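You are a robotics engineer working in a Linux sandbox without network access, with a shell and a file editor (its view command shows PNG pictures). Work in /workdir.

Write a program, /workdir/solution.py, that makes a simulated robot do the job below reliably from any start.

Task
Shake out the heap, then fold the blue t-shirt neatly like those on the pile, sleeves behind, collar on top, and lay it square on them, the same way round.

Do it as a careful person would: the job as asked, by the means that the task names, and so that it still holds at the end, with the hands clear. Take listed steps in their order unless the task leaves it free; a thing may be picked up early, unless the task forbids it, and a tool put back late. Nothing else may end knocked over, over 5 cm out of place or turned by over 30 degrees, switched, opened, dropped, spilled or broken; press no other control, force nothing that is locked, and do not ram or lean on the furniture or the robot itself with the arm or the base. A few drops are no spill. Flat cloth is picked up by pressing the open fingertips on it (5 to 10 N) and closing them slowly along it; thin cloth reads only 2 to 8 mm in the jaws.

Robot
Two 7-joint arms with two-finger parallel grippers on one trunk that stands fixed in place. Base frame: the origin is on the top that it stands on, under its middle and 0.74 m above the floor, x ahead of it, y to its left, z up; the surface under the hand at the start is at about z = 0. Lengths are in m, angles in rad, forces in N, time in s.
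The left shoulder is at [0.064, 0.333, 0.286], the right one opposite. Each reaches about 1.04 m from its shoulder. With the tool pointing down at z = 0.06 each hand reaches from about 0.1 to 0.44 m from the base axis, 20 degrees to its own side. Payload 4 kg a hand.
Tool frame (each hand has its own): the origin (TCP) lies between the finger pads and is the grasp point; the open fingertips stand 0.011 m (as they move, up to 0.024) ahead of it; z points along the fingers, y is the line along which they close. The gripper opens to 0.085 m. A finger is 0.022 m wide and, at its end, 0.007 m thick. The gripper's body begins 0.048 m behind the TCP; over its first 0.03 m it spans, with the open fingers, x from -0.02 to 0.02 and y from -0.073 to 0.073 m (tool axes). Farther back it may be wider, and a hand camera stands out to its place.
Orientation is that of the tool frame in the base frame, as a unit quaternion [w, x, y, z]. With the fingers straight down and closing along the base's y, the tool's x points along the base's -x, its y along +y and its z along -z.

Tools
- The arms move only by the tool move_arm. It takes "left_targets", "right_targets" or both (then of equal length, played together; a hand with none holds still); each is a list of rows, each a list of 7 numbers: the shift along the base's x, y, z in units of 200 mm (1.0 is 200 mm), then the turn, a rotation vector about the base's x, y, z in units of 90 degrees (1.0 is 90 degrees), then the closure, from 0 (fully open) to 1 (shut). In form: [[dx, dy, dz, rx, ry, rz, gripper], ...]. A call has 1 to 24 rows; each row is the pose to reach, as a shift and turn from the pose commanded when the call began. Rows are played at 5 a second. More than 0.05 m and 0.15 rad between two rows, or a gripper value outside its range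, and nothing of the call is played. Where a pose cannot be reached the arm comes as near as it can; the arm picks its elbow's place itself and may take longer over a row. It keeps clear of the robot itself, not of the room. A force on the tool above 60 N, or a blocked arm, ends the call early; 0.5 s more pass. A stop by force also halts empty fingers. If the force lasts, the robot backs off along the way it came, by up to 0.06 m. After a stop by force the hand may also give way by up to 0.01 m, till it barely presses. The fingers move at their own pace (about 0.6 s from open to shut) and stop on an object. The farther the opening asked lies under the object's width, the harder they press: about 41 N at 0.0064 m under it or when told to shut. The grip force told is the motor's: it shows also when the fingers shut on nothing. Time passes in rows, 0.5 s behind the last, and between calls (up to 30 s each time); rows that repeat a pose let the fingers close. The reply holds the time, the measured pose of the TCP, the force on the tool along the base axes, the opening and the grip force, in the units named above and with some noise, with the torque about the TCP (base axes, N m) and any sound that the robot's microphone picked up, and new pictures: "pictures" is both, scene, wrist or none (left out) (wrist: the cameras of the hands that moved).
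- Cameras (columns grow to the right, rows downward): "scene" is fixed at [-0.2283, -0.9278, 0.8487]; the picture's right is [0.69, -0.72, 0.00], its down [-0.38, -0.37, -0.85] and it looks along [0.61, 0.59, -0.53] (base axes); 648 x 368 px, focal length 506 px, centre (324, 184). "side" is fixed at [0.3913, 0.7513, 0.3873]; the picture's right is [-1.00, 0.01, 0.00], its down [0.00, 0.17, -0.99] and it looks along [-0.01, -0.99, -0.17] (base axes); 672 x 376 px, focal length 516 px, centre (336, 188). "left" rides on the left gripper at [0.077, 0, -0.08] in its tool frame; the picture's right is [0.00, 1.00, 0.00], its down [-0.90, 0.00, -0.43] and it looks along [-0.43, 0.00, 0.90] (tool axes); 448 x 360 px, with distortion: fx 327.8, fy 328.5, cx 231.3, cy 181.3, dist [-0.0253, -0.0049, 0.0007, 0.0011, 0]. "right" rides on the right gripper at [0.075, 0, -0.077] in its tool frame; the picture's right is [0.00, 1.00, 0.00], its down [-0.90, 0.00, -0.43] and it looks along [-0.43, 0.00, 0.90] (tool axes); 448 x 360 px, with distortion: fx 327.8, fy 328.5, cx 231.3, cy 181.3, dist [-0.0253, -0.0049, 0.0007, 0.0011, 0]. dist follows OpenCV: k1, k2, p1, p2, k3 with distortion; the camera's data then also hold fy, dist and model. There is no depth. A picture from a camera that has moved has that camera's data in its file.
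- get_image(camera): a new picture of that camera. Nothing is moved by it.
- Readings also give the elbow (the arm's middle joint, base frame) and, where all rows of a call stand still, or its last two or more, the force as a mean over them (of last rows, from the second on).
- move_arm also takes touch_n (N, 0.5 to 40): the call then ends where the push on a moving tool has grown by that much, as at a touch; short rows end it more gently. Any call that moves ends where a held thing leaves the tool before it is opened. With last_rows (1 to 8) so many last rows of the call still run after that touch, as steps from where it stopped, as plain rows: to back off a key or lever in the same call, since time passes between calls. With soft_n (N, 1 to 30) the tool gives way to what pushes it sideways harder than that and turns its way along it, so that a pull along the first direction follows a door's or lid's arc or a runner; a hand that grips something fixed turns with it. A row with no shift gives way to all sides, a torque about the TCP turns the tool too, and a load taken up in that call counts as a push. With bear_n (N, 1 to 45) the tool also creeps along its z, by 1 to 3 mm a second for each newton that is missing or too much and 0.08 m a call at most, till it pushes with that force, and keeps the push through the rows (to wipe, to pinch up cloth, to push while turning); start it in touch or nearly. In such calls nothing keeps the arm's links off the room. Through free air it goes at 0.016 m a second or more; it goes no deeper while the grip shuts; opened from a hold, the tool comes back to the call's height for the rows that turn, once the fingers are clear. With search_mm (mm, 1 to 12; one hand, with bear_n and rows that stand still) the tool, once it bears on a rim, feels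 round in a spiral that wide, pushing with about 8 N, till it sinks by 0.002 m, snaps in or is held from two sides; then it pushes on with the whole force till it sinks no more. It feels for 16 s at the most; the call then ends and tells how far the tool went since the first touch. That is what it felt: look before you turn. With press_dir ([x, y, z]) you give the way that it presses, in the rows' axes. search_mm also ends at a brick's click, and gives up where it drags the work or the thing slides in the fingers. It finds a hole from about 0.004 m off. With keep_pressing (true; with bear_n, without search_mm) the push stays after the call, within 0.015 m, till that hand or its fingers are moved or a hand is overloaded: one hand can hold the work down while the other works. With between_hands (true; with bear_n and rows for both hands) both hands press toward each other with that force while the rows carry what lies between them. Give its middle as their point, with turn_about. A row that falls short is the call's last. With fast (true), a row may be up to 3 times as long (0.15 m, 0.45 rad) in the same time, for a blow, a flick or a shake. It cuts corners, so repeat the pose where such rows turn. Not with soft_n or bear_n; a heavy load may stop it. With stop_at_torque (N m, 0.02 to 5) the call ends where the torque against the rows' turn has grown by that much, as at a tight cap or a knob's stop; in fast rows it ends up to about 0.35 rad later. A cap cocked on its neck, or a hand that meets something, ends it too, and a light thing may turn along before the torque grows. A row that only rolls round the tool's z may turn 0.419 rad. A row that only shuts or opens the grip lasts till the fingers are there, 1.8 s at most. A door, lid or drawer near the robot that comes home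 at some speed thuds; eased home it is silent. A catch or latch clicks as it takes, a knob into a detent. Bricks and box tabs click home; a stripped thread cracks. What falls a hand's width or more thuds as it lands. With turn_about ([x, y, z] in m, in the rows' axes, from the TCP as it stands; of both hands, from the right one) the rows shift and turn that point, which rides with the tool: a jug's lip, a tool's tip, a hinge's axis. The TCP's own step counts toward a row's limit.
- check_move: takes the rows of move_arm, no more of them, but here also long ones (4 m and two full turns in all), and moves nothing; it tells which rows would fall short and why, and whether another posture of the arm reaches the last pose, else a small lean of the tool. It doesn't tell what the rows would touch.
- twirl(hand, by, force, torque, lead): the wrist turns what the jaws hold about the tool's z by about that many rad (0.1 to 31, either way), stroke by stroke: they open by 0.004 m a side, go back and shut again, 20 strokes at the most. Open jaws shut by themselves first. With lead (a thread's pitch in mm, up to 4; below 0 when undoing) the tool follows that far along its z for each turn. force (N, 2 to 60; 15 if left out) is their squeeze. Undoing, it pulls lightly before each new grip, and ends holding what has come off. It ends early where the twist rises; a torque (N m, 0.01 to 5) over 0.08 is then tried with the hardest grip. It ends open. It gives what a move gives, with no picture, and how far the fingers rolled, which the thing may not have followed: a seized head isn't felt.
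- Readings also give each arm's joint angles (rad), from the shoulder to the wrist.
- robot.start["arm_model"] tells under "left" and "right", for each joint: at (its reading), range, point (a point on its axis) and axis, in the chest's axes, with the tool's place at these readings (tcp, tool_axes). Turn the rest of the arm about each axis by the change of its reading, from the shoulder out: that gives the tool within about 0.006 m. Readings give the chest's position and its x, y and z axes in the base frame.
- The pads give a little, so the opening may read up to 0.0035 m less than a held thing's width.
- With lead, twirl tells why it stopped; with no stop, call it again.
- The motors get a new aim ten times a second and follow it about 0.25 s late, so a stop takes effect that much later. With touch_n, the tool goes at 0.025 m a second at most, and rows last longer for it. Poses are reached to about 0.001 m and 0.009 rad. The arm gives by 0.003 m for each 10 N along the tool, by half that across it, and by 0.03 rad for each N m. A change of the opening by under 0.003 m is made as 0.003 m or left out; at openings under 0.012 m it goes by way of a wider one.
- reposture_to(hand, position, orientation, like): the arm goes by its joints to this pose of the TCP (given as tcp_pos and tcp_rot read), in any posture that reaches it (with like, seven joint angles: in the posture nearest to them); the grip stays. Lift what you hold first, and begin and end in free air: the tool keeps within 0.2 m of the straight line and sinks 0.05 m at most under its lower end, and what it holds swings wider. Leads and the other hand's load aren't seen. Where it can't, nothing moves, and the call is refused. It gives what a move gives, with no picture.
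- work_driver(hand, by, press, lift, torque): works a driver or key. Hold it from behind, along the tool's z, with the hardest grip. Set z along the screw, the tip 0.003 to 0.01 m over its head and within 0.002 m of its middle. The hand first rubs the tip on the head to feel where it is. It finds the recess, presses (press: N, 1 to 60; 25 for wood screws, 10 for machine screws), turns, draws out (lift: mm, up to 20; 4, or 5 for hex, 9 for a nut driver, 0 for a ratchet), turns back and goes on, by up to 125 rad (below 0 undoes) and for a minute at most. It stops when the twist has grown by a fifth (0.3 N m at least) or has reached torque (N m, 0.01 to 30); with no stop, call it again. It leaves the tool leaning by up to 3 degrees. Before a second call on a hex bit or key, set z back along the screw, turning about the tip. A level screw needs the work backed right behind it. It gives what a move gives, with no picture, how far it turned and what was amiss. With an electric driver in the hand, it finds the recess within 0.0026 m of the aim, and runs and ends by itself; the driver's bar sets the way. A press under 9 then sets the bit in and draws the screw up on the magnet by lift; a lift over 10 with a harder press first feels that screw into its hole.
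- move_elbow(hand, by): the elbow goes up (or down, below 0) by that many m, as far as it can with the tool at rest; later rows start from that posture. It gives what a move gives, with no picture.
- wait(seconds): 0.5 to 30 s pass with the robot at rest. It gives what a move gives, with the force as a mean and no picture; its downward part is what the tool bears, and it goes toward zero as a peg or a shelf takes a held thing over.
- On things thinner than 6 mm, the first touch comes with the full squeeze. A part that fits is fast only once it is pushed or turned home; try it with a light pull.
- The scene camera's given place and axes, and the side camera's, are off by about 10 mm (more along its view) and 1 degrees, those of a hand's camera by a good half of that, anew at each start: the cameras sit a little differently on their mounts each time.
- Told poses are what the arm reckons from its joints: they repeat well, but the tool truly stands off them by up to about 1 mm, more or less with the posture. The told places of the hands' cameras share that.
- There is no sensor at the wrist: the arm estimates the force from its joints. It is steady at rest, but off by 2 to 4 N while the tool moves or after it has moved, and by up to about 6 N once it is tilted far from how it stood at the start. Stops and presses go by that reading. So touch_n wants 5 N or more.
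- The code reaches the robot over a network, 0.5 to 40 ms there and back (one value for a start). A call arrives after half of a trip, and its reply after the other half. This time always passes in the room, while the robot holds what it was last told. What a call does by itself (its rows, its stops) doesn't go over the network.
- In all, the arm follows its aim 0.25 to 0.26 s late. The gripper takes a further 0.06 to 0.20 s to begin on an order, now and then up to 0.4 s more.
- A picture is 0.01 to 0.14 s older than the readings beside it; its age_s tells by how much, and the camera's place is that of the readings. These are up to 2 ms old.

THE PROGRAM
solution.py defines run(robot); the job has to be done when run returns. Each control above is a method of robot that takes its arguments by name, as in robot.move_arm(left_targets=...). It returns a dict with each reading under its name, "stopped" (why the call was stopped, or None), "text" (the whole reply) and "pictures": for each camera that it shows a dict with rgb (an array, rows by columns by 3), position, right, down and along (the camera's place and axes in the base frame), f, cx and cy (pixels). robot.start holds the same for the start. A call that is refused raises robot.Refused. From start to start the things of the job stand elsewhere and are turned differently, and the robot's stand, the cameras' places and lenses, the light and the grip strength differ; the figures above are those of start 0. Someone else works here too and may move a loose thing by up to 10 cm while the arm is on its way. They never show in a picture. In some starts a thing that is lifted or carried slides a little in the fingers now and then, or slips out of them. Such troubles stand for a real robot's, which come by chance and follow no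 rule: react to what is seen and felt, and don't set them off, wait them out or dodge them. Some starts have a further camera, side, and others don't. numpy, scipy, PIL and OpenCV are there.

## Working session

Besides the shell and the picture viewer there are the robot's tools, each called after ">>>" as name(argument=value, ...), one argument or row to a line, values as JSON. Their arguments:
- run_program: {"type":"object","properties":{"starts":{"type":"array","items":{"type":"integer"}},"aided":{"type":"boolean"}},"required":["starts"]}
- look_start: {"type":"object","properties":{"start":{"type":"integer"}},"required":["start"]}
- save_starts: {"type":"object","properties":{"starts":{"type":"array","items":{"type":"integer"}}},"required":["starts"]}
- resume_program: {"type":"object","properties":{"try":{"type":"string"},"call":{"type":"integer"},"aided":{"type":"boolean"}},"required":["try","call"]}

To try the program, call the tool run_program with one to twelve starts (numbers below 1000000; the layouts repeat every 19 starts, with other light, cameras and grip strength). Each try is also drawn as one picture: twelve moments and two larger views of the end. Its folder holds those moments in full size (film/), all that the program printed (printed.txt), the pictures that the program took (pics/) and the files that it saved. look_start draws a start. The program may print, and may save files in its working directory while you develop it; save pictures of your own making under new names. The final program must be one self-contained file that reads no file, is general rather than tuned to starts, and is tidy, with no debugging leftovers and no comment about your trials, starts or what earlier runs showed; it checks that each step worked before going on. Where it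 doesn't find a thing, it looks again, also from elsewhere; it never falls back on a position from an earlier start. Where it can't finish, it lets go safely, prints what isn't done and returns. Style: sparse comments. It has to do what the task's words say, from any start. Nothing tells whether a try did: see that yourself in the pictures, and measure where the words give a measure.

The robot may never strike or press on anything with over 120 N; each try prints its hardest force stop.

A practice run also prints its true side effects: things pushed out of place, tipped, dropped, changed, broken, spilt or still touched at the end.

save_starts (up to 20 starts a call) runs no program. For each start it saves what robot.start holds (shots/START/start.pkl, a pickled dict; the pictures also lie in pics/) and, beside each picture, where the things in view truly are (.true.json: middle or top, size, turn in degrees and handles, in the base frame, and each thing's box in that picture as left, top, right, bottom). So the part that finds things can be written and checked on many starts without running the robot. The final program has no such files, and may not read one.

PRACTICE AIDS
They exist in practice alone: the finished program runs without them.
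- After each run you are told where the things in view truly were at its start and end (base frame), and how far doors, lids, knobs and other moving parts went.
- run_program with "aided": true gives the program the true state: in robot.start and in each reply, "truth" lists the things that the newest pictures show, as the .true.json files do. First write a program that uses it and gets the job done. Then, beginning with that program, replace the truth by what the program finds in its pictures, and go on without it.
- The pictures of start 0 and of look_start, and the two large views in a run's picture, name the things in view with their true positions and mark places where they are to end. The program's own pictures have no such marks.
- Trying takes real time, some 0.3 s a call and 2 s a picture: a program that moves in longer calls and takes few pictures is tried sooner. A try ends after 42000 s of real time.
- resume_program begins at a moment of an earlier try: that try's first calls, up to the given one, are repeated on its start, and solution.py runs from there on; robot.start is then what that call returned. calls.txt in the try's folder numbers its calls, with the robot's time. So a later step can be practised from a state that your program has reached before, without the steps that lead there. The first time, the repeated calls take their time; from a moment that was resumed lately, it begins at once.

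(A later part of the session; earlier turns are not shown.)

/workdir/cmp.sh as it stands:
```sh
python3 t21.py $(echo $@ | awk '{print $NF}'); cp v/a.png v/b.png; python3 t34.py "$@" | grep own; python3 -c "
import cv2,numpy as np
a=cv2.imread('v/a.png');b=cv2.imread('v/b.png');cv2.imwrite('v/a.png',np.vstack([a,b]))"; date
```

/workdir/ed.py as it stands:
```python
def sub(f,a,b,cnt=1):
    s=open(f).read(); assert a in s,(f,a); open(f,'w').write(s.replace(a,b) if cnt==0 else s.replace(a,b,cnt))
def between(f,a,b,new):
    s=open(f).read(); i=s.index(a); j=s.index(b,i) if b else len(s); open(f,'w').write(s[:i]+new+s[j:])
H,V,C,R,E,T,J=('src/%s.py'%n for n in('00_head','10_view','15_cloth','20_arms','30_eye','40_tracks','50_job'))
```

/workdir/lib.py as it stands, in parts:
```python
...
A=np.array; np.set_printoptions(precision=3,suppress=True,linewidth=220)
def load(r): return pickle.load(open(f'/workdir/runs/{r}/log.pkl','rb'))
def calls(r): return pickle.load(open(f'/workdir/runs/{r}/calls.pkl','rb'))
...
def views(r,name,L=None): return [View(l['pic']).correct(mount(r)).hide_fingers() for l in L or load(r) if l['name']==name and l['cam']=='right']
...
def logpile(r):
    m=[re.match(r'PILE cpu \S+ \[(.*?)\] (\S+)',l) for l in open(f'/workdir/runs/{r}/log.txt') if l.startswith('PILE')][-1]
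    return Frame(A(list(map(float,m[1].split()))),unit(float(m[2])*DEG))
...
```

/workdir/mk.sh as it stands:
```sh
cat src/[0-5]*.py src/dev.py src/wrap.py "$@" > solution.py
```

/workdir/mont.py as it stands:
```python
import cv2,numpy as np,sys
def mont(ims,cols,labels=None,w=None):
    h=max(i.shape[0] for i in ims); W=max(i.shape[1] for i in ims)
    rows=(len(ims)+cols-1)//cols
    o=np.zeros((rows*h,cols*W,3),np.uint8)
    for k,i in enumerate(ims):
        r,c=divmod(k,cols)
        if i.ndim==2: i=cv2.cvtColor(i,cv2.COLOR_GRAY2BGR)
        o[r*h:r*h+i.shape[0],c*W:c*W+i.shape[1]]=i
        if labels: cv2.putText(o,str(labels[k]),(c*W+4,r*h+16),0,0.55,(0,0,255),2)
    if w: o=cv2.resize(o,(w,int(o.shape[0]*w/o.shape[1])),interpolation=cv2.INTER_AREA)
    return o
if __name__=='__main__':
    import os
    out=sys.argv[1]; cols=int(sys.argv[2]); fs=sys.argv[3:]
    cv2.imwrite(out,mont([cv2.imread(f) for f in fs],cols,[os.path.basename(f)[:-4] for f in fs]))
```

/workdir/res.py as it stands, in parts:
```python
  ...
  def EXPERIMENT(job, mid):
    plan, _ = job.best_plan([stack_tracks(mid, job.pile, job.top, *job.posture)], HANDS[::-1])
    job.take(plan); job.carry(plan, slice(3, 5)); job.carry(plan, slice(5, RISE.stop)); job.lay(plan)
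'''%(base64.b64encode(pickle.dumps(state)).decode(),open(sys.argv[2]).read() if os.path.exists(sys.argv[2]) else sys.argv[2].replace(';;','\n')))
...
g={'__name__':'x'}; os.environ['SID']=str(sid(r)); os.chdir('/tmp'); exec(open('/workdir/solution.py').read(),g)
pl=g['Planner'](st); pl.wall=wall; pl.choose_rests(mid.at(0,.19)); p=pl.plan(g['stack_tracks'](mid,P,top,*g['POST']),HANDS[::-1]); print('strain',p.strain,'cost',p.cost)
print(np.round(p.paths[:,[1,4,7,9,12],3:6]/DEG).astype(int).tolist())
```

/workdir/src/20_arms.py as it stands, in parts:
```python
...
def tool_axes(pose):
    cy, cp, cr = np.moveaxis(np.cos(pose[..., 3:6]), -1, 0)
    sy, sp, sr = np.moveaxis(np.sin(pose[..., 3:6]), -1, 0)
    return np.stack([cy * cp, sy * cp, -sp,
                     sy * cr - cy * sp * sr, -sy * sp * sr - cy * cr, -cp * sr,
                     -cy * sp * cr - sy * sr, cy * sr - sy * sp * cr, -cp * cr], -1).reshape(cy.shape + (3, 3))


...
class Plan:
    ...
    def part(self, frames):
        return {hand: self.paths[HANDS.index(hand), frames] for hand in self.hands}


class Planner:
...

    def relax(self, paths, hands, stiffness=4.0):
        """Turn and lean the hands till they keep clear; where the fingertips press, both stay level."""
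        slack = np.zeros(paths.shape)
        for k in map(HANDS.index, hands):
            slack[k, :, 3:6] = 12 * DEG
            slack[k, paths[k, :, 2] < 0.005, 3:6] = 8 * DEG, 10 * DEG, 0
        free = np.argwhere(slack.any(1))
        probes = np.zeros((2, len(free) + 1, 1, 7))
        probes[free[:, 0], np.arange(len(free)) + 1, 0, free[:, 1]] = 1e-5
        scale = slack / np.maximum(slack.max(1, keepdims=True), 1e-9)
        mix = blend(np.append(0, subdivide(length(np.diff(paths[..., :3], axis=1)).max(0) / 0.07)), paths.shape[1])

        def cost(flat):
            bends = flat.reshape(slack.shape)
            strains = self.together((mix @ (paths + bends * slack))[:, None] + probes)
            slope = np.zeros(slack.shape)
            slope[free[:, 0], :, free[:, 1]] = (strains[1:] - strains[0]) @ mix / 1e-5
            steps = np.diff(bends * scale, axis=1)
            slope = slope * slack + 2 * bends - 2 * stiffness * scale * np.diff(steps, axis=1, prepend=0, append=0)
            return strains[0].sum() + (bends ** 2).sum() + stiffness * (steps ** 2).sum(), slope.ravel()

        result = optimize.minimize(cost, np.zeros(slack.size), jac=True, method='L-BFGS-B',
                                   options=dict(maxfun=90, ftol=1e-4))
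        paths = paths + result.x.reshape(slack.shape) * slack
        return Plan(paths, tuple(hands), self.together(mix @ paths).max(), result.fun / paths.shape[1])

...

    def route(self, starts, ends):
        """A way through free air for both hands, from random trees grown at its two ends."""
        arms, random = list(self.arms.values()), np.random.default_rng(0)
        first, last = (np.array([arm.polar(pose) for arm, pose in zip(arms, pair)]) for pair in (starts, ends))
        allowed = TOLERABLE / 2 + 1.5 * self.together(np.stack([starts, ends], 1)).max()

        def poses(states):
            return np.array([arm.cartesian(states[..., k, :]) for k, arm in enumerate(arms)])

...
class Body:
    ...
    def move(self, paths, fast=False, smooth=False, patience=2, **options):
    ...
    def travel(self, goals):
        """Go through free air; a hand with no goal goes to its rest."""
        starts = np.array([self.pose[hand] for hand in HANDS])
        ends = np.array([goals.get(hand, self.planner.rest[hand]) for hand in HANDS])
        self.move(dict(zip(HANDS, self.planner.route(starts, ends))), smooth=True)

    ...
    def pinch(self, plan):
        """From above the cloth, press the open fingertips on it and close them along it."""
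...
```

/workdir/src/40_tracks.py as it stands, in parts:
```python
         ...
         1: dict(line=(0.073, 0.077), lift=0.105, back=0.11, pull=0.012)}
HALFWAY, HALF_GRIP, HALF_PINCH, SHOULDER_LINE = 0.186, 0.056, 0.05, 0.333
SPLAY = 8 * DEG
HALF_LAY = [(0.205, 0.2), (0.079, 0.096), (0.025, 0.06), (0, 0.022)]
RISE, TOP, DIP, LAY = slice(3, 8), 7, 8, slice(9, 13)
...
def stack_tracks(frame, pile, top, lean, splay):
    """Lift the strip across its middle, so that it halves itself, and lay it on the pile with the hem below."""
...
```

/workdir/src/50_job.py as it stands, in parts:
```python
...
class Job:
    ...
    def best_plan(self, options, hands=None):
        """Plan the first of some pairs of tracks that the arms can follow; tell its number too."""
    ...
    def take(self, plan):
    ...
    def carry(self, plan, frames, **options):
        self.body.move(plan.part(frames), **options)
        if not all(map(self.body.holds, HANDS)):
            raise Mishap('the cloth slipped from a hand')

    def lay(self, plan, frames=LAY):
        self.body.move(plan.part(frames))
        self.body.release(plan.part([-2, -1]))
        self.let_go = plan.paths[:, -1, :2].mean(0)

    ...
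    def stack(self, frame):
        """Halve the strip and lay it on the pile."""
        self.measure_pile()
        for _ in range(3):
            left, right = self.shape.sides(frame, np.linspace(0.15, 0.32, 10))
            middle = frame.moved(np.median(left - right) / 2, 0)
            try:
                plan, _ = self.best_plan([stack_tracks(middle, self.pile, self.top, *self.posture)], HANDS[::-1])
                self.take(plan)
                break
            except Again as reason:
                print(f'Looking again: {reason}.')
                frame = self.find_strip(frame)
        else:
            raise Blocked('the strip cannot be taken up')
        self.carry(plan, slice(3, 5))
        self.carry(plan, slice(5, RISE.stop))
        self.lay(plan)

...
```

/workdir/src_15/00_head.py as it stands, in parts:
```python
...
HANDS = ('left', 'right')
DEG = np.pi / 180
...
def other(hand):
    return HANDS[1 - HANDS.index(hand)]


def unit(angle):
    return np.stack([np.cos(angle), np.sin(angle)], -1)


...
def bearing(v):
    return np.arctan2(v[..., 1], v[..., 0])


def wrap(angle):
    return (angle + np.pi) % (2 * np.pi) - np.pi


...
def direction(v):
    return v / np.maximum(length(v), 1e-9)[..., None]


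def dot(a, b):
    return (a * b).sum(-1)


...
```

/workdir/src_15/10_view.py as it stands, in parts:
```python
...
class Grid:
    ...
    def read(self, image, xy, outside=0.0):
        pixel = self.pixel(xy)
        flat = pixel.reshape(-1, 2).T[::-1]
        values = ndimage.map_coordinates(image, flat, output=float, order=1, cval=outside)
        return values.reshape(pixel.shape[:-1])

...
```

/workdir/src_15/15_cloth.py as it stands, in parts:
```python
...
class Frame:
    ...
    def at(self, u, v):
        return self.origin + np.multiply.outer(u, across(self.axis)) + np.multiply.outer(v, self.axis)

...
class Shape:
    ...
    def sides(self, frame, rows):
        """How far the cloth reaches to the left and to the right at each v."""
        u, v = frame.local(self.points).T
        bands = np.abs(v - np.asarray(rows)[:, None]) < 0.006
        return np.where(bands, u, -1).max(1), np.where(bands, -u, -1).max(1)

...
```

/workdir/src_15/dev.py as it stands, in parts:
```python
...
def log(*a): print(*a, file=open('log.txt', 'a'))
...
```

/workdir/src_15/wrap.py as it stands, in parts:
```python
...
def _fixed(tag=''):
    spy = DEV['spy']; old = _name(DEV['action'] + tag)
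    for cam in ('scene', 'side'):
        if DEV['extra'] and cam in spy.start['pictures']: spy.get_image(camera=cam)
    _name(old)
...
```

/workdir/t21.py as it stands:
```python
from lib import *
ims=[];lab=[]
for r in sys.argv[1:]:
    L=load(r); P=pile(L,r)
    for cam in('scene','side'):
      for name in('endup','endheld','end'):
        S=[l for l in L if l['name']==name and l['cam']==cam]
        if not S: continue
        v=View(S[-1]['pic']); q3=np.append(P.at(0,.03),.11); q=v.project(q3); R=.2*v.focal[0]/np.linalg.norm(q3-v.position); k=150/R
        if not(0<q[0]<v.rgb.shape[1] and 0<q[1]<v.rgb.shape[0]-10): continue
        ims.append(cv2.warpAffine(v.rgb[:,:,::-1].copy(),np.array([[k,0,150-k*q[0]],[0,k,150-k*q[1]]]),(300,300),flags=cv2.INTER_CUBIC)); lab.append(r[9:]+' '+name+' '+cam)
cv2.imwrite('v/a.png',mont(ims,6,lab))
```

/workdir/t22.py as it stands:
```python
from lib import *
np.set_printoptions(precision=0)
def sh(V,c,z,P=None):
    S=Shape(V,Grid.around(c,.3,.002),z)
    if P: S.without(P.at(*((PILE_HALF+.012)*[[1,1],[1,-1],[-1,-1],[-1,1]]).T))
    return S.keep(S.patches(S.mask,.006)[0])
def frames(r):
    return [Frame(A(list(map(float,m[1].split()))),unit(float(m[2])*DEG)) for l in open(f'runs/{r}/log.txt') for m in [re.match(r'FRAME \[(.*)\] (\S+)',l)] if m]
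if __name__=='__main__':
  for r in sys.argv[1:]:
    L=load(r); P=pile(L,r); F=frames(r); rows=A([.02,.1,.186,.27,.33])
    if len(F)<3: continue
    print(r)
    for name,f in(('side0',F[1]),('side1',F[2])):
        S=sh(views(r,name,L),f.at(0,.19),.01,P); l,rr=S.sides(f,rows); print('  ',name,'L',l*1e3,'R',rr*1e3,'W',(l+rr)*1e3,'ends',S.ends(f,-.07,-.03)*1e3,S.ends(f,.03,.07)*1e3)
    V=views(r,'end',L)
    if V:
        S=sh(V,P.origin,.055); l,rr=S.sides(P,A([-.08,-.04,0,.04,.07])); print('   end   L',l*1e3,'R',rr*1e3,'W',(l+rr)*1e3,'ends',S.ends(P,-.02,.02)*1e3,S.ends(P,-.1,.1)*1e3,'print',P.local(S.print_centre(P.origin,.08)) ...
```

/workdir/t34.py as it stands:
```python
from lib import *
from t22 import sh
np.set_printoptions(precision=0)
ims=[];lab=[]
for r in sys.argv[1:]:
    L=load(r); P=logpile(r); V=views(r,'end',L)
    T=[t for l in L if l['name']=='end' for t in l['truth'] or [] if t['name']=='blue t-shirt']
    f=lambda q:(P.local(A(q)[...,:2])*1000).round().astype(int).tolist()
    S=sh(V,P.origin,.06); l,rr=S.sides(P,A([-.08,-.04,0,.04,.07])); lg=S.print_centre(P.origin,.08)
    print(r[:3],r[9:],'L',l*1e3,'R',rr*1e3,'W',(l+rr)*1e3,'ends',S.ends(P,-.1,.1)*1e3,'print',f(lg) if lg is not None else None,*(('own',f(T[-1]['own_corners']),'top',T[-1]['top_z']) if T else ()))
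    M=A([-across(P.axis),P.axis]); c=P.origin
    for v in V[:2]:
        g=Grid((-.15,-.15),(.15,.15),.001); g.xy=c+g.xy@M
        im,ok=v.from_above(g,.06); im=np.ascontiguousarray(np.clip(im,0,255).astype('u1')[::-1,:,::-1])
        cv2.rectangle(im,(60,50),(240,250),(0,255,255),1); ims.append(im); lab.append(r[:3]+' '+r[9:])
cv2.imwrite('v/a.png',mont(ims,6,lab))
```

View /workdir/v/a.png

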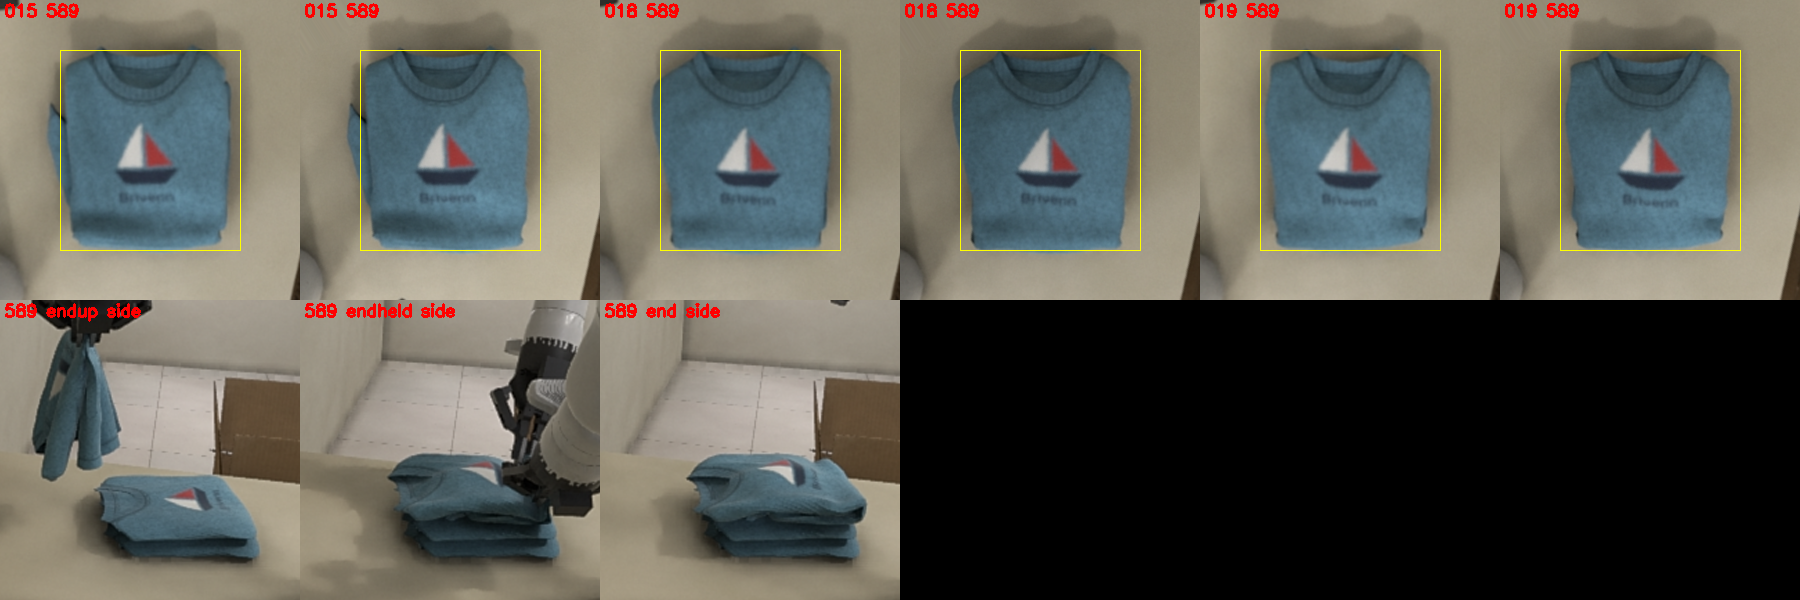

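```bash
cd /workdir; cat > t35.py <<'EOF'
from lib import *
from t22 import sh,frames
def pose_of(read,h):
    t=Rotation.from_quat(np.roll(read[h+'_tcp_rot'],-1)); y,p,r=(t*Rotation.from_euler('x',np.pi)).as_euler('ZYX'); return A([*read[h+'_tcp_pos'],y,p,r])
X=[]
for r in sys.argv[1:]:
    try:
        L=load(r); C=calls(r); P=logpile(r); V=views(r,'end',L); F=frames(r); assert V
    except Exception: continue
    ks=[k for k,(n,kw,rd) in enumerate(C) if n=='move_arm' and 'left_targets' in kw and 'right_targets' in kw and rd['left_tcp_pos'][2]<.04 and rd['left_grip_width']<.012 and rd['right_grip_width']<.012 and len(kw['left_targets'])==1]
    k=ks[-1]; rest=[rd for n,kw,rd in C[k:] if rd['left_grip_width']<.012 and rd['right_grip_width']<.012]
    up=[rd for rd in rest if rd['left_tcp_pos'][2]>.24][-1]; dn=rest[-1]; pin=C[k][2]
    S=sh(V,P.origin,.06); e=S.sides(P,A([-.07,0,.02,.04,.06,.075]))
    out=r[:3]+' '+r[9:]
    nm=[n for n in dict.fromkeys(l['name'] for l in L) if n.startswith('side1')]
    st=None
    if nm: S2=sh(views(r,nm[-1],L),F[-1].at(0,.19),.01,P); st=S2.sides(F[-1],A([.03,.186,.32]))
    for j,h in enumerate(HANDS):
        def lean(rd):
            a,b=pose_of(rd,h),pose_of(rd,other(h)); o=direction(a[:2]-b[:2]); z=tool_axes(np.append(a,0))[2]; return np.arctan2(-z[:2]@o,-z[2])/DEG, wrap(2*(a[3]-bearing(o)))/2/DEG
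        (l0,y0),(l1,y1),(l2,y2)=lean(pin),lean(up),lean(dn)
        out+=' | %s lean %3.0f swing %3.0f %3.0f twist %3.0f %3.0f  edge %3.0f max %3.0f'%(h[0],l0,l1-l0,l2-l0,y0,y1-y0,e[j][0]*1e3,e[j].max()*1e3)+(' strip %s'%(st[j]*1e3).round() if st else '')
        X.append((j,l1-l0,(e[j].max()-e[j][0])*1e3))
    print(out)
X=A(X)
for j in(0,1): x=X[X[:,0]==j]; print(j,np.polyfit(x[:,1],x[:,2],1),np.corrcoef(x[:,1],x[:,2])[0,1])
EOF
python3 t35.py $(ls runs | grep -E '^(013|015|016|017|018|019)') 014_start571 014_start579 014_start574
```

```text
013 201 | l lean  15 swing  -2  -3 twist  -0   1  edge  77 max  85 strip [74. 71. 65.] | r lean  12 swing  -2  -2 twist  -1   1  edge  74 max  87 strip [77. 68. 66.]
013 206 | l lean  17 swing   1  -1 twist   8   2  edge  77 max  86 strip [73. 72. 74.] | r lean  10 swing  -1  -1 twist  -2   1  edge  74 max  84 strip [68. 67. 69.]
013 224 | l lean   0 swing  55  35 twist   2   5  edge  79 max 112 strip [86. 76. 74.] | r lean  -0 swing   9   9 twist   2  -7  edge  77 max  85 strip [75. 59. 54.]
013 227 | l lean  33 swing  -6 -13 twist  -1   0  edge  77 max 102 strip [-1000.    74.    77.] | r lean  11 swing   3   1 twist   1   1  edge  76 max  86 strip [-1000.    63.    64.]
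013 231 | l lean  11 swing  -1   2 twist  -1  -1  edge  76 max  78 strip [75. 69. 68.] | r lean   9 swing  -1   4 twist  -1   1  edge  75 max  86 strip [71. 64. 61.]
013 238 | l lean  15 swing  -1  -2 twist   0  11  edge  78 max  90 strip [85. 78. 70.] | r lean  12 swing  -2  -2 twist  -1  -1  edge  77 max  88 strip [75. 65. 59.]
013 270 | l lean  -0 swing  24  20 twist   3  12  edge  77 max  90 strip [80. 69. 67.] | r lean  -9 swing  18  18 twist   3  -5  edge  76 max  91 strip [66. 58. 54.]
013 513 | l lean  11 swing  15   7 twist  -1 -10  edge  78 max  88 strip [72. 66. 67.] | r lean  16 swing  -7  -6 twist   0   1  edge  78 max  87 strip [77. 73. 73.]
015 589 | l lean  28 swing  -4  -8 twist   0   0  edge  78 max 102 strip [67. 68. 74.] | r lean  13 swing   1   3 twist   2  -2  edge  76 max  78 strip [66. 75. 77.]
015 590 | l lean -12 swing  24  22 twist  -1   4  edge  76 max  85 strip [70. 72. 75.] | r lean  -0 swing  10  10 twist  -1   1  edge  78 max  89 strip [64. 64. 66.]
015 592 | l lean  10 swing   1   4 twist  -1  -0  edge  77 max  91 strip [66. 69. 75.] | r lean  14 swing  -5  -3 twist  -1   2  edge  76 max  97 strip [72. 74. 78.]
015 593 | l lean  15 swing   8   5 twist   4   8  edge  81 max  98 strip [75. 79. 80.] | r lean   9 swing  -0  -1 twist  -2   0  edge  85 max  89 strip [80. 78. 81.]
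015 596 | l lean  29 swing  11   0 twist   3  -2  edge  86 max 106 strip [80. 81. 80.] | r lean  12 swing  -3  -2 twist   4  -5  edge  81 max  98 strip [75. 76. 74.]
015 597 | l lean  25 swing  -5  -5 twist   2  -2  edge  79 max  98 strip [74. 75. 78.] | r lean  15 swing   3   3 twist   4  -4  edge  81 max  85 strip [71. 74. 75.]
015 598 | l lean  14 swing  -2  -2 twist   4   8  edge  77 max  86 strip [71. 74. 75.] | r lean   9 swing  -1  -1 twist  -1  -0  edge  81 max  95 strip [77. 72. 72.]
015 601 | l lean  27 swing  11   9 twist  -0   1  edge  79 max  90 strip [75. 75. 76.] | r lean  14 swing  -8  -6 twist  -1   1  edge  78 max  88 strip [74. 78. 74.]
015 604 | l lean  32 swing  25   5 twist  -0   8  edge  82 max 106 strip [76. 76. 80.] | r lean   8 swing  -0  -1 twist  -0  -5  edge  77 max  85 strip [71. 72. 73.]
015 605 | l lean  15 swing   3   6 twist   6   4  edge  76 max  80 strip [74. 73. 76.] | r lean   9 swing  -1  -2 twist  -2   1  edge  77 max  91 strip [69. 69. 71.]
015 606 | l lean  -0 swing  13  12 twist  -0  15  edge  76 max  91 strip [68. 71. 72.] | r lean -10 swing  20  19 twist   1  -1  edge  76 max  85 strip [75. 78. 78.]
015 607 | l lean  26 swing  -5  -1 twist  -0   1  edge  85 max 115 strip [74. 78. 78.] | r lean  16 swing   1  -4 twist   3  -2  edge  80 max  96 strip [76. 73. 73.]
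016 596 | l lean  26 swing  19   6 twist   1  -9  edge  80 max  97 | r lean  14 swing   1   2 twist   2  -2  edge  81 max  98
017 596 | l lean  31 swing  11   0 twist   5  -4  edge  82 max  93 | r lean  16 swing  -4  -2 twist  13 -14  edge  85 max 102
018 589 | l lean  34 swing  -7 -11 twist  -1   1  edge  78 max  97 | r lean  15 swing   4   5 twist   2  -2  edge  73 max  80
019 589 | l lean  33 swing  14  14 twist  -1   1  edge  76 max  85 | r lean  14 swing  10  11 twist   3  -3  edge  72 max  81
014 571 | l lean  13 swing  -1  -3 twist  -0   3  edge  80 max  93 strip [77. 76. 76.] | r lean  11 swing  -1  -1 twist  -1   1  edge  81 max  85 strip [74. 75. 73.]
014 579 | l lean  15 swing  -2  -3 twist   6   6  edge  77 max  89 strip [77. 75. 75.] | r lean   9 swing  -0   0 twist  -2  -0  edge  81 max  87 strip [78. 77. 74.]
014 574 | l lean  22 swing  -1  -4 twist  -1   2  edge  76 max  94 strip [78. 75. 77.] | r lean  19 swing  -2  -7 twist  -0   1  edge  79 max  83 strip [73. 72. 73.]
0 [ 0. 14.] 0.2523049100986765
1 [-0. 11.] -0.10806773235227625
```

```bash
cd /workdir; cat > e10.py <<'EOF'
from ed import *
sub(R,"def relax(self, paths, hands, stiffness=4.0):","def relax(self, paths, hands, give=12 * DEG, stiffness=4.0):")
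sub(R,"""            slack[k, :, 3:6] = 12 * DEG
            slack[k, paths[k, :, 2] < 0.005, 3:6] = 8 * DEG, 10 * DEG, 0
""","""            slack[k, :, 3:6] = 12 * DEG, give, 12 * DEG
            slack[k, paths[k, :, 2] < 0.005, 3:6] = 8 * DEG, 0.8 * give, 0
""")
sub(R,"    def route(self, starts, ends):",'''    def tuck(self, plan):
        """A hand that leans outward on its pinch leans on further after it, or the fold beside it would roll open."""
        paths = plan.paths.copy()
        outward = np.sign(dot(unit(paths[:, 1, 3]), paths[:, 1, :2] - paths[::-1, 1, :2]))[:, None]
        leans = outward * paths[..., 4]
        leans[:, 4:] = np.maximum(leans[:, 4:], leans[:, 1:2] + 0.35 * np.maximum(leans[:, 1:2], 0))
        leans[:, TOP:] = leans[:, LAY].max(1, keepdims=True)
        paths[..., 4] = outward * leans
        return self.relax(paths, plan.hands, give=4 * DEG)

    def route(self, starts, ends):''')
sub(J,"""                plan, _ = self.best_plan([stack_tracks(middle, self.pile, self.top, *self.posture)], HANDS[::-1])
                self.take(plan)
""","""                plan, _ = self.best_plan([stack_tracks(middle, self.pile, self.top, *self.posture)], HANDS[::-1])
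                plan = self.planner.tuck(plan)
                self.take(plan)
""")
sub(T,"0.186, 0.056, 0.05, 0.333","0.186, 0.048, 0.05, 0.333")
sub(T,"SPLAY = 8 * DEG","SPLAY = 10 * DEG")
sub('res.py',"    job.take(plan); job.carry(plan, slice(3, 5))","    plan = job.planner.tuck(plan); job.take(plan); job.carry(plan, slice(3, 5))")
sub('res.py',"HANDS[::-1]); print('strain'","HANDS[::-1]); print(p.strain,np.round(p.paths[:,[1,4,7,9,12],3:6]/DEG).astype(int).tolist()); p=pl.tuck(p); print('strain'")
EOF
python3 e10.py; for r in 589 590 592 593 596 597 598 601 604 605 606 607; do python3 res.py 015_start$r 'pass' | tr -d ' '; done
```

```text
resume015_start589call81posture[10.10.]
0.14473917711048614[[[75,17,0],[73,17,0],[91,28,-1],[89,27,0],[74,19,-1]],[[-104,14,0],[-104,13,0],[-78,10,0],[-78,10,0],[-78,10,10]]]
strain0.0034596127692342092cost0.0038122205352164964
[[[75,17,0],[73,23,0],[90,27,-1],[88,27,-1],[74,27,-1]],[[-104,14,0],[-104,18,0],[-78,18,0],[-78,18,0],[-78,18,10]]]
resume015_start590call87posture[10.10.]
0.015588208926782065[[[-151,15,0],[-150,15,0],[-211,14,0],[-211,14,2],[-215,13,1]],[[29,15,0],[29,15,0],[-34,14,1],[-33,13,1],[-34,12,13]]]
strain0.010613304859825977cost0.01814334789043054
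[[[-151,16,0],[-150,21,0],[-211,21,0],[-211,21,2],[-215,21,1]],[[29,15,0],[28,20,2],[-34,21,1],[-34,21,2],[-34,21,13]]]
resume015_start592call82posture[10.10.]
0.1578160103720377[[[105,11,0],[105,14,0],[92,14,1],[89,14,2],[78,15,-1]],[[-74,19,0],[-74,16,0],[-86,14,-3],[-85,14,-8],[-80,16,-20]]]
strain0.0019901708160109414cost0.0012099720360973269
[[[104,11,0],[105,15,0],[92,15,1],[89,15,2],[78,15,-1]],[[-74,20,0],[-74,26,0],[-86,26,-3],[-85,26,-8],[-80,26,-20]]]
resume015_start593call76posture[-15.10.]
0.1372114832497726[[[-220,17,0],[-219,17,-1],[-220,25,-1],[-220,24,-1],[-227,18,15]],[[-45,14,0],[-45,13,0],[-54,11,0],[-54,10,0],[-54,10,10]]]
strain0.009144994073035677cost0.01324281952933962
[[[-220,17,0],[-219,23,0],[-219,24,0],[-219,24,-1],[-226,24,15]],[[-45,14,0],[-45,19,0],[-54,19,0],[-54,19,0],[-54,19,10]]]
resume015_start596call109posture[10.20.]
1.7860332510041173[[[-114,-31,0],[-117,-32,1],[-65,-42,4],[-65,-41,4],[-68,-31,10]],[[-106,16,0],[-115,15,0],[-66,12,0],[-67,12,0],[-66,14,10]]]
strain0.14782990051184122cost0.46822389926170965
[[[-111,-31,0],[-109,-40,9],[-63,-41,7],[-65,-41,5],[-68,-41,11]],[[-103,17,0],[-115,22,2],[-69,21,6],[-69,21,5],[-67,21,11]]]
resume015_start597call80posture[10.10.]
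0.6675911622274091[[[-102,-27,0],[-105,-25,0],[-68,-23,-1],[-68,-23,-2],[-68,-23,5]],[[-94,21,0],[-102,22,0],[-67,22,1],[-67,22,2],[-66,21,13]]]
strain0.031110042231553538cost0.0928900351982121
[[[-101,-27,0],[-101,-36,4],[-67,-36,0],[-68,-36,-2],[-68,-36,5]],[[-93,21,0],[-102,28,0],[-67,28,1],[-67,28,2],[-66,28,13]]]
resume015_start598call75posture[10.10.]
0.13924988958399426[[[-220,16,0],[-219,16,-2],[-211,16,-5],[-211,16,-4],[-222,15,-5]],[[-45,14,0],[-45,14,0],[-44,13,0],[-44,13,0],[-44,13,12]]]
strain6.75411770880734e-05cost9.021319563846456e-05
[[[-220,16,0],[-219,22,-2],[-211,22,-5],[-211,22,-4],[-222,22,-5]],[[-45,14,0],[-45,20,0],[-44,20,0],[-44,20,0],[-44,20,12]]]
resume015_start601call87posture[10.20.]
0.045871792893537336[[[15,-29,0],[15,-31,0],[-53,-39,0],[-54,-39,0],[-57,-37,6]],[[15,19,0],[15,16,1],[-54,8,4],[-54,8,3],[-53,10,11]]]
strain0.03429875876491839cost0.497616959951926
[[[15,-29,0],[15,-40,0],[-53,-40,0],[-54,-40,0],[-57,-40,6]],[[15,19,0],[14,25,3],[-61,24,15],[-61,24,14],[-55,25,13]]]
resume015_start604call81posture[10.30.]
0.3841824978308729[[[89,31,0],[91,37,-5],[72,60,-24],[72,59,-24],[61,37,-16]],[[-92,10,0],[-92,10,0],[-122,10,0],[-122,10,0],[-122,10,10]]]
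strain0.002212762571515214cost0.004005993598880491
[[[89,31,0],[92,42,-5],[72,59,-25],[72,59,-24],[61,59,-16]],[[-92,10,0],[-92,14,0],[-122,14,0],[-122,14,0],[-122,14,10]]]
resume015_start605call77posture[10.10.]
0.12201552432564931[[[-219,17,0],[-219,17,-1],[-213,20,-2],[-213,19,-1],[-225,22,1]],[[-46,14,0],[-46,13,0],[-44,11,0],[-44,10,0],[-45,9,11]]]
strain0.00242579461800316cost0.01370330658446579
[[[-219,17,0],[-219,23,-1],[-213,23,-1],[-213,23,0],[-225,23,3]],[[-46,14,0],[-46,19,0],[-44,19,0],[-45,19,1],[-45,19,12]]]
resume015_start606call165posture[10.10.]
0.18657101279494998[[[-221,16,0],[-219,16,-2],[-209,16,-6],[-209,16,-6],[-222,15,-7]],[[-45,15,0],[-45,14,0],[-45,13,0],[-45,13,0],[-45,14,11]]]
strain0.0006493325539180484cost0.012489287155195301
[[[-221,16,0],[-219,22,-2],[-209,22,-6],[-210,22,-5],[-223,22,-6]],[[-45,15,0],[-45,20,0],[-45,20,0],[-45,20,0],[-45,20,11]]]
resume015_start607call98posture[-40.10.]
0.14535937703045465[[[-122,-31,0],[-122,-27,0],[-71,-24,-1],[-70,-23,-3],[-71,-16,-43]],[[-120,17,0],[-121,21,0],[-71,22,1],[-71,21,3],[-71,13,11]]]
strain0.020046632439598255cost0.12465543354114599
[[[-122,-31,0],[-122,-41,0],[-71,-41,-2],[-72,-41,-5],[-77,-41,-48]],[[-119,17,0],[-121,23,0],[-71,23,1],[-71,23,3],[-71,23,11]]]
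```

```bash
cd /workdir; python3 res.py 015_start596 'pass' >/dev/null
```

```text
(no output)
```

>>> resume_program(
  try="015_start596",
  call=109,
  aided=true,
)

```text
start 596: the program ran to its end; ended at 263 s after 23 calls; force stops 0; side effects: none; picture: runs/020_start596/film.png
truly, at the start (base frame, m): blue t-shirt middle [0.573, -0.176, 0.034], its own corners (two of the hem, then the upper outer ends) [[0.547, -0.268, 0.002], [0.606, -0.197, 0.001], [0.665, -0.138, 0.001], [0.469, -0.167, 0.001]], the middle of its top edge [0.577, -0.07, 0.009], 24% lying open; folded blue t-shirt middle [0.507, -0.487, 0.03], turned -67.0 degrees; folded blue t-shirt middle [0.497, -0.489, 0.01], turned -70.0 degrees
truly, at the end (base frame, m): blue t-shirt middle [0.494, -0.494, 0.058], its own corners (two of the hem, then the upper outer ends) [[0.554, -0.399, 0.047], [0.559, -0.495, 0.048], [0.536, -0.485, 0.052], [0.523, -0.467, 0.059]], the middle of its top edge [0.588, -0.469, 0.042], 28% lying open; folded blue t-shirt middle [0.507, -0.487, 0.03], turned -67.0 degrees
truly, parts that move: dispatch carton front flap turns from -90 (shut) to 60 (open) degrees: 6 at the start, 6 to 6 on the way, 6 at the end; dispatch carton left flap turns from -90 (shut) to 60 (open) degrees: 7 at the start, 7 to 7 on the way, 7 at the end
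[]
```

```bash
cd /workdir; cat > /tmp/x.py <<'EOF'
def EXPERIMENT(job, mid):
    a,b=stack_tracks(mid, job.pile, job.top, 10*DEG, 0)
    tr=b.copy(); tr[:,:2]=(a[:,:2]+b[:,:2])/2
    plan=job.planner.plan([tr],('right',)); log('PLAN',plan.strain,plan.paths[1,:,3:6]/DEG)
    body=job.body; body.travel(plan.part(0)); body.pinch(plan); body.move(plan.part(slice(3,5))); body.move(plan.part(slice(5,8))); _fixed('up'); job.lay(plan)
EOF
python3 res.py 015_start589 /tmp/x.py >/dev/null
```

```text
(no output)
```

>>> resume_program(
  try="015_start589",
  call=81,
  aided=true,
)

```text
start 589: the program ran to its end; ended at 191 s after 19 calls; force stops 0; side effects: none; picture: runs/021_start589/film.png
truly, at the start (base frame, m): blue t-shirt middle [0.473, -0.26, 0.034], its own corners (two of the hem, then the upper outer ends) [[0.379, -0.24, 0.002], [0.455, -0.294, 0.001], [0.518, -0.349, 0.001], [0.475, -0.156, 0.001]], the middle of its top edge [0.579, -0.256, 0.009], 24% lying open; folded blue t-shirt middle [0.261, -0.486, 0.03], turned -77.0 degrees; folded blue t-shirt middle [0.254, -0.479, 0.01], turned -80.0 degrees
truly, at the end (base frame, m): blue t-shirt middle [0.252, -0.489, 0.058], its own corners (two of the hem, then the upper outer ends) [[0.305, -0.451, 0.043], [0.298, -0.491, 0.045], [0.293, -0.471, 0.042], [0.286, -0.461, 0.064]], the middle of its top edge [0.363, -0.489, 0.041], 26% lying open; folded blue t-shirt middle [0.261, -0.486, 0.03], turned -77.0 degrees; folded blue t-shirt middle [0.254, -0.479, 0.01], turned -80.0 degrees
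truly, parts that move: dispatch carton front flap turns from -90 (shut) to 60 (open) degrees: 6 at the start, 6 to 6 on the way, 6 at the end; dispatch carton left flap turns from -90 (shut) to 60 (open) degrees: 7 at the start, 7 to 7 on the way, 7 at the end
[]
```

```bash
cd /workdir; sh cmp.sh 017_start596 020_start596 021_start589
```

```text
017 596 L [83. 82. 87. 93. 87.] R [ 84.  88.  94. 102.  99.] W [166. 170. 181. 195. 186.] ends [-108.   86.] print [-6, -22] own [[44, 67], [-25, 54], [-21, 28], [-3, 25]] top 0.083
020 596 L [82. 80. 85. 90. 92.] R [ 81.  88.  96. 104. 106.] W [163. 168. 180. 194. 198.] ends [-106.   90.] print [-10, -22] own [[60, 78], [-30, 45], [-12, 28], [10, 23]] top 0.081
021 589 L [79. 75. 75. 78. 70.] R [72. 74. 80. 83. 83.] W [151. 150. 155. 161. 153.] ends [-100.  100.] print [-5, -7] own [[25, 50], [-13, 35], [8, 34], [19, 30]] top 0.084
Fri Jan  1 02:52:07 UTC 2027
```

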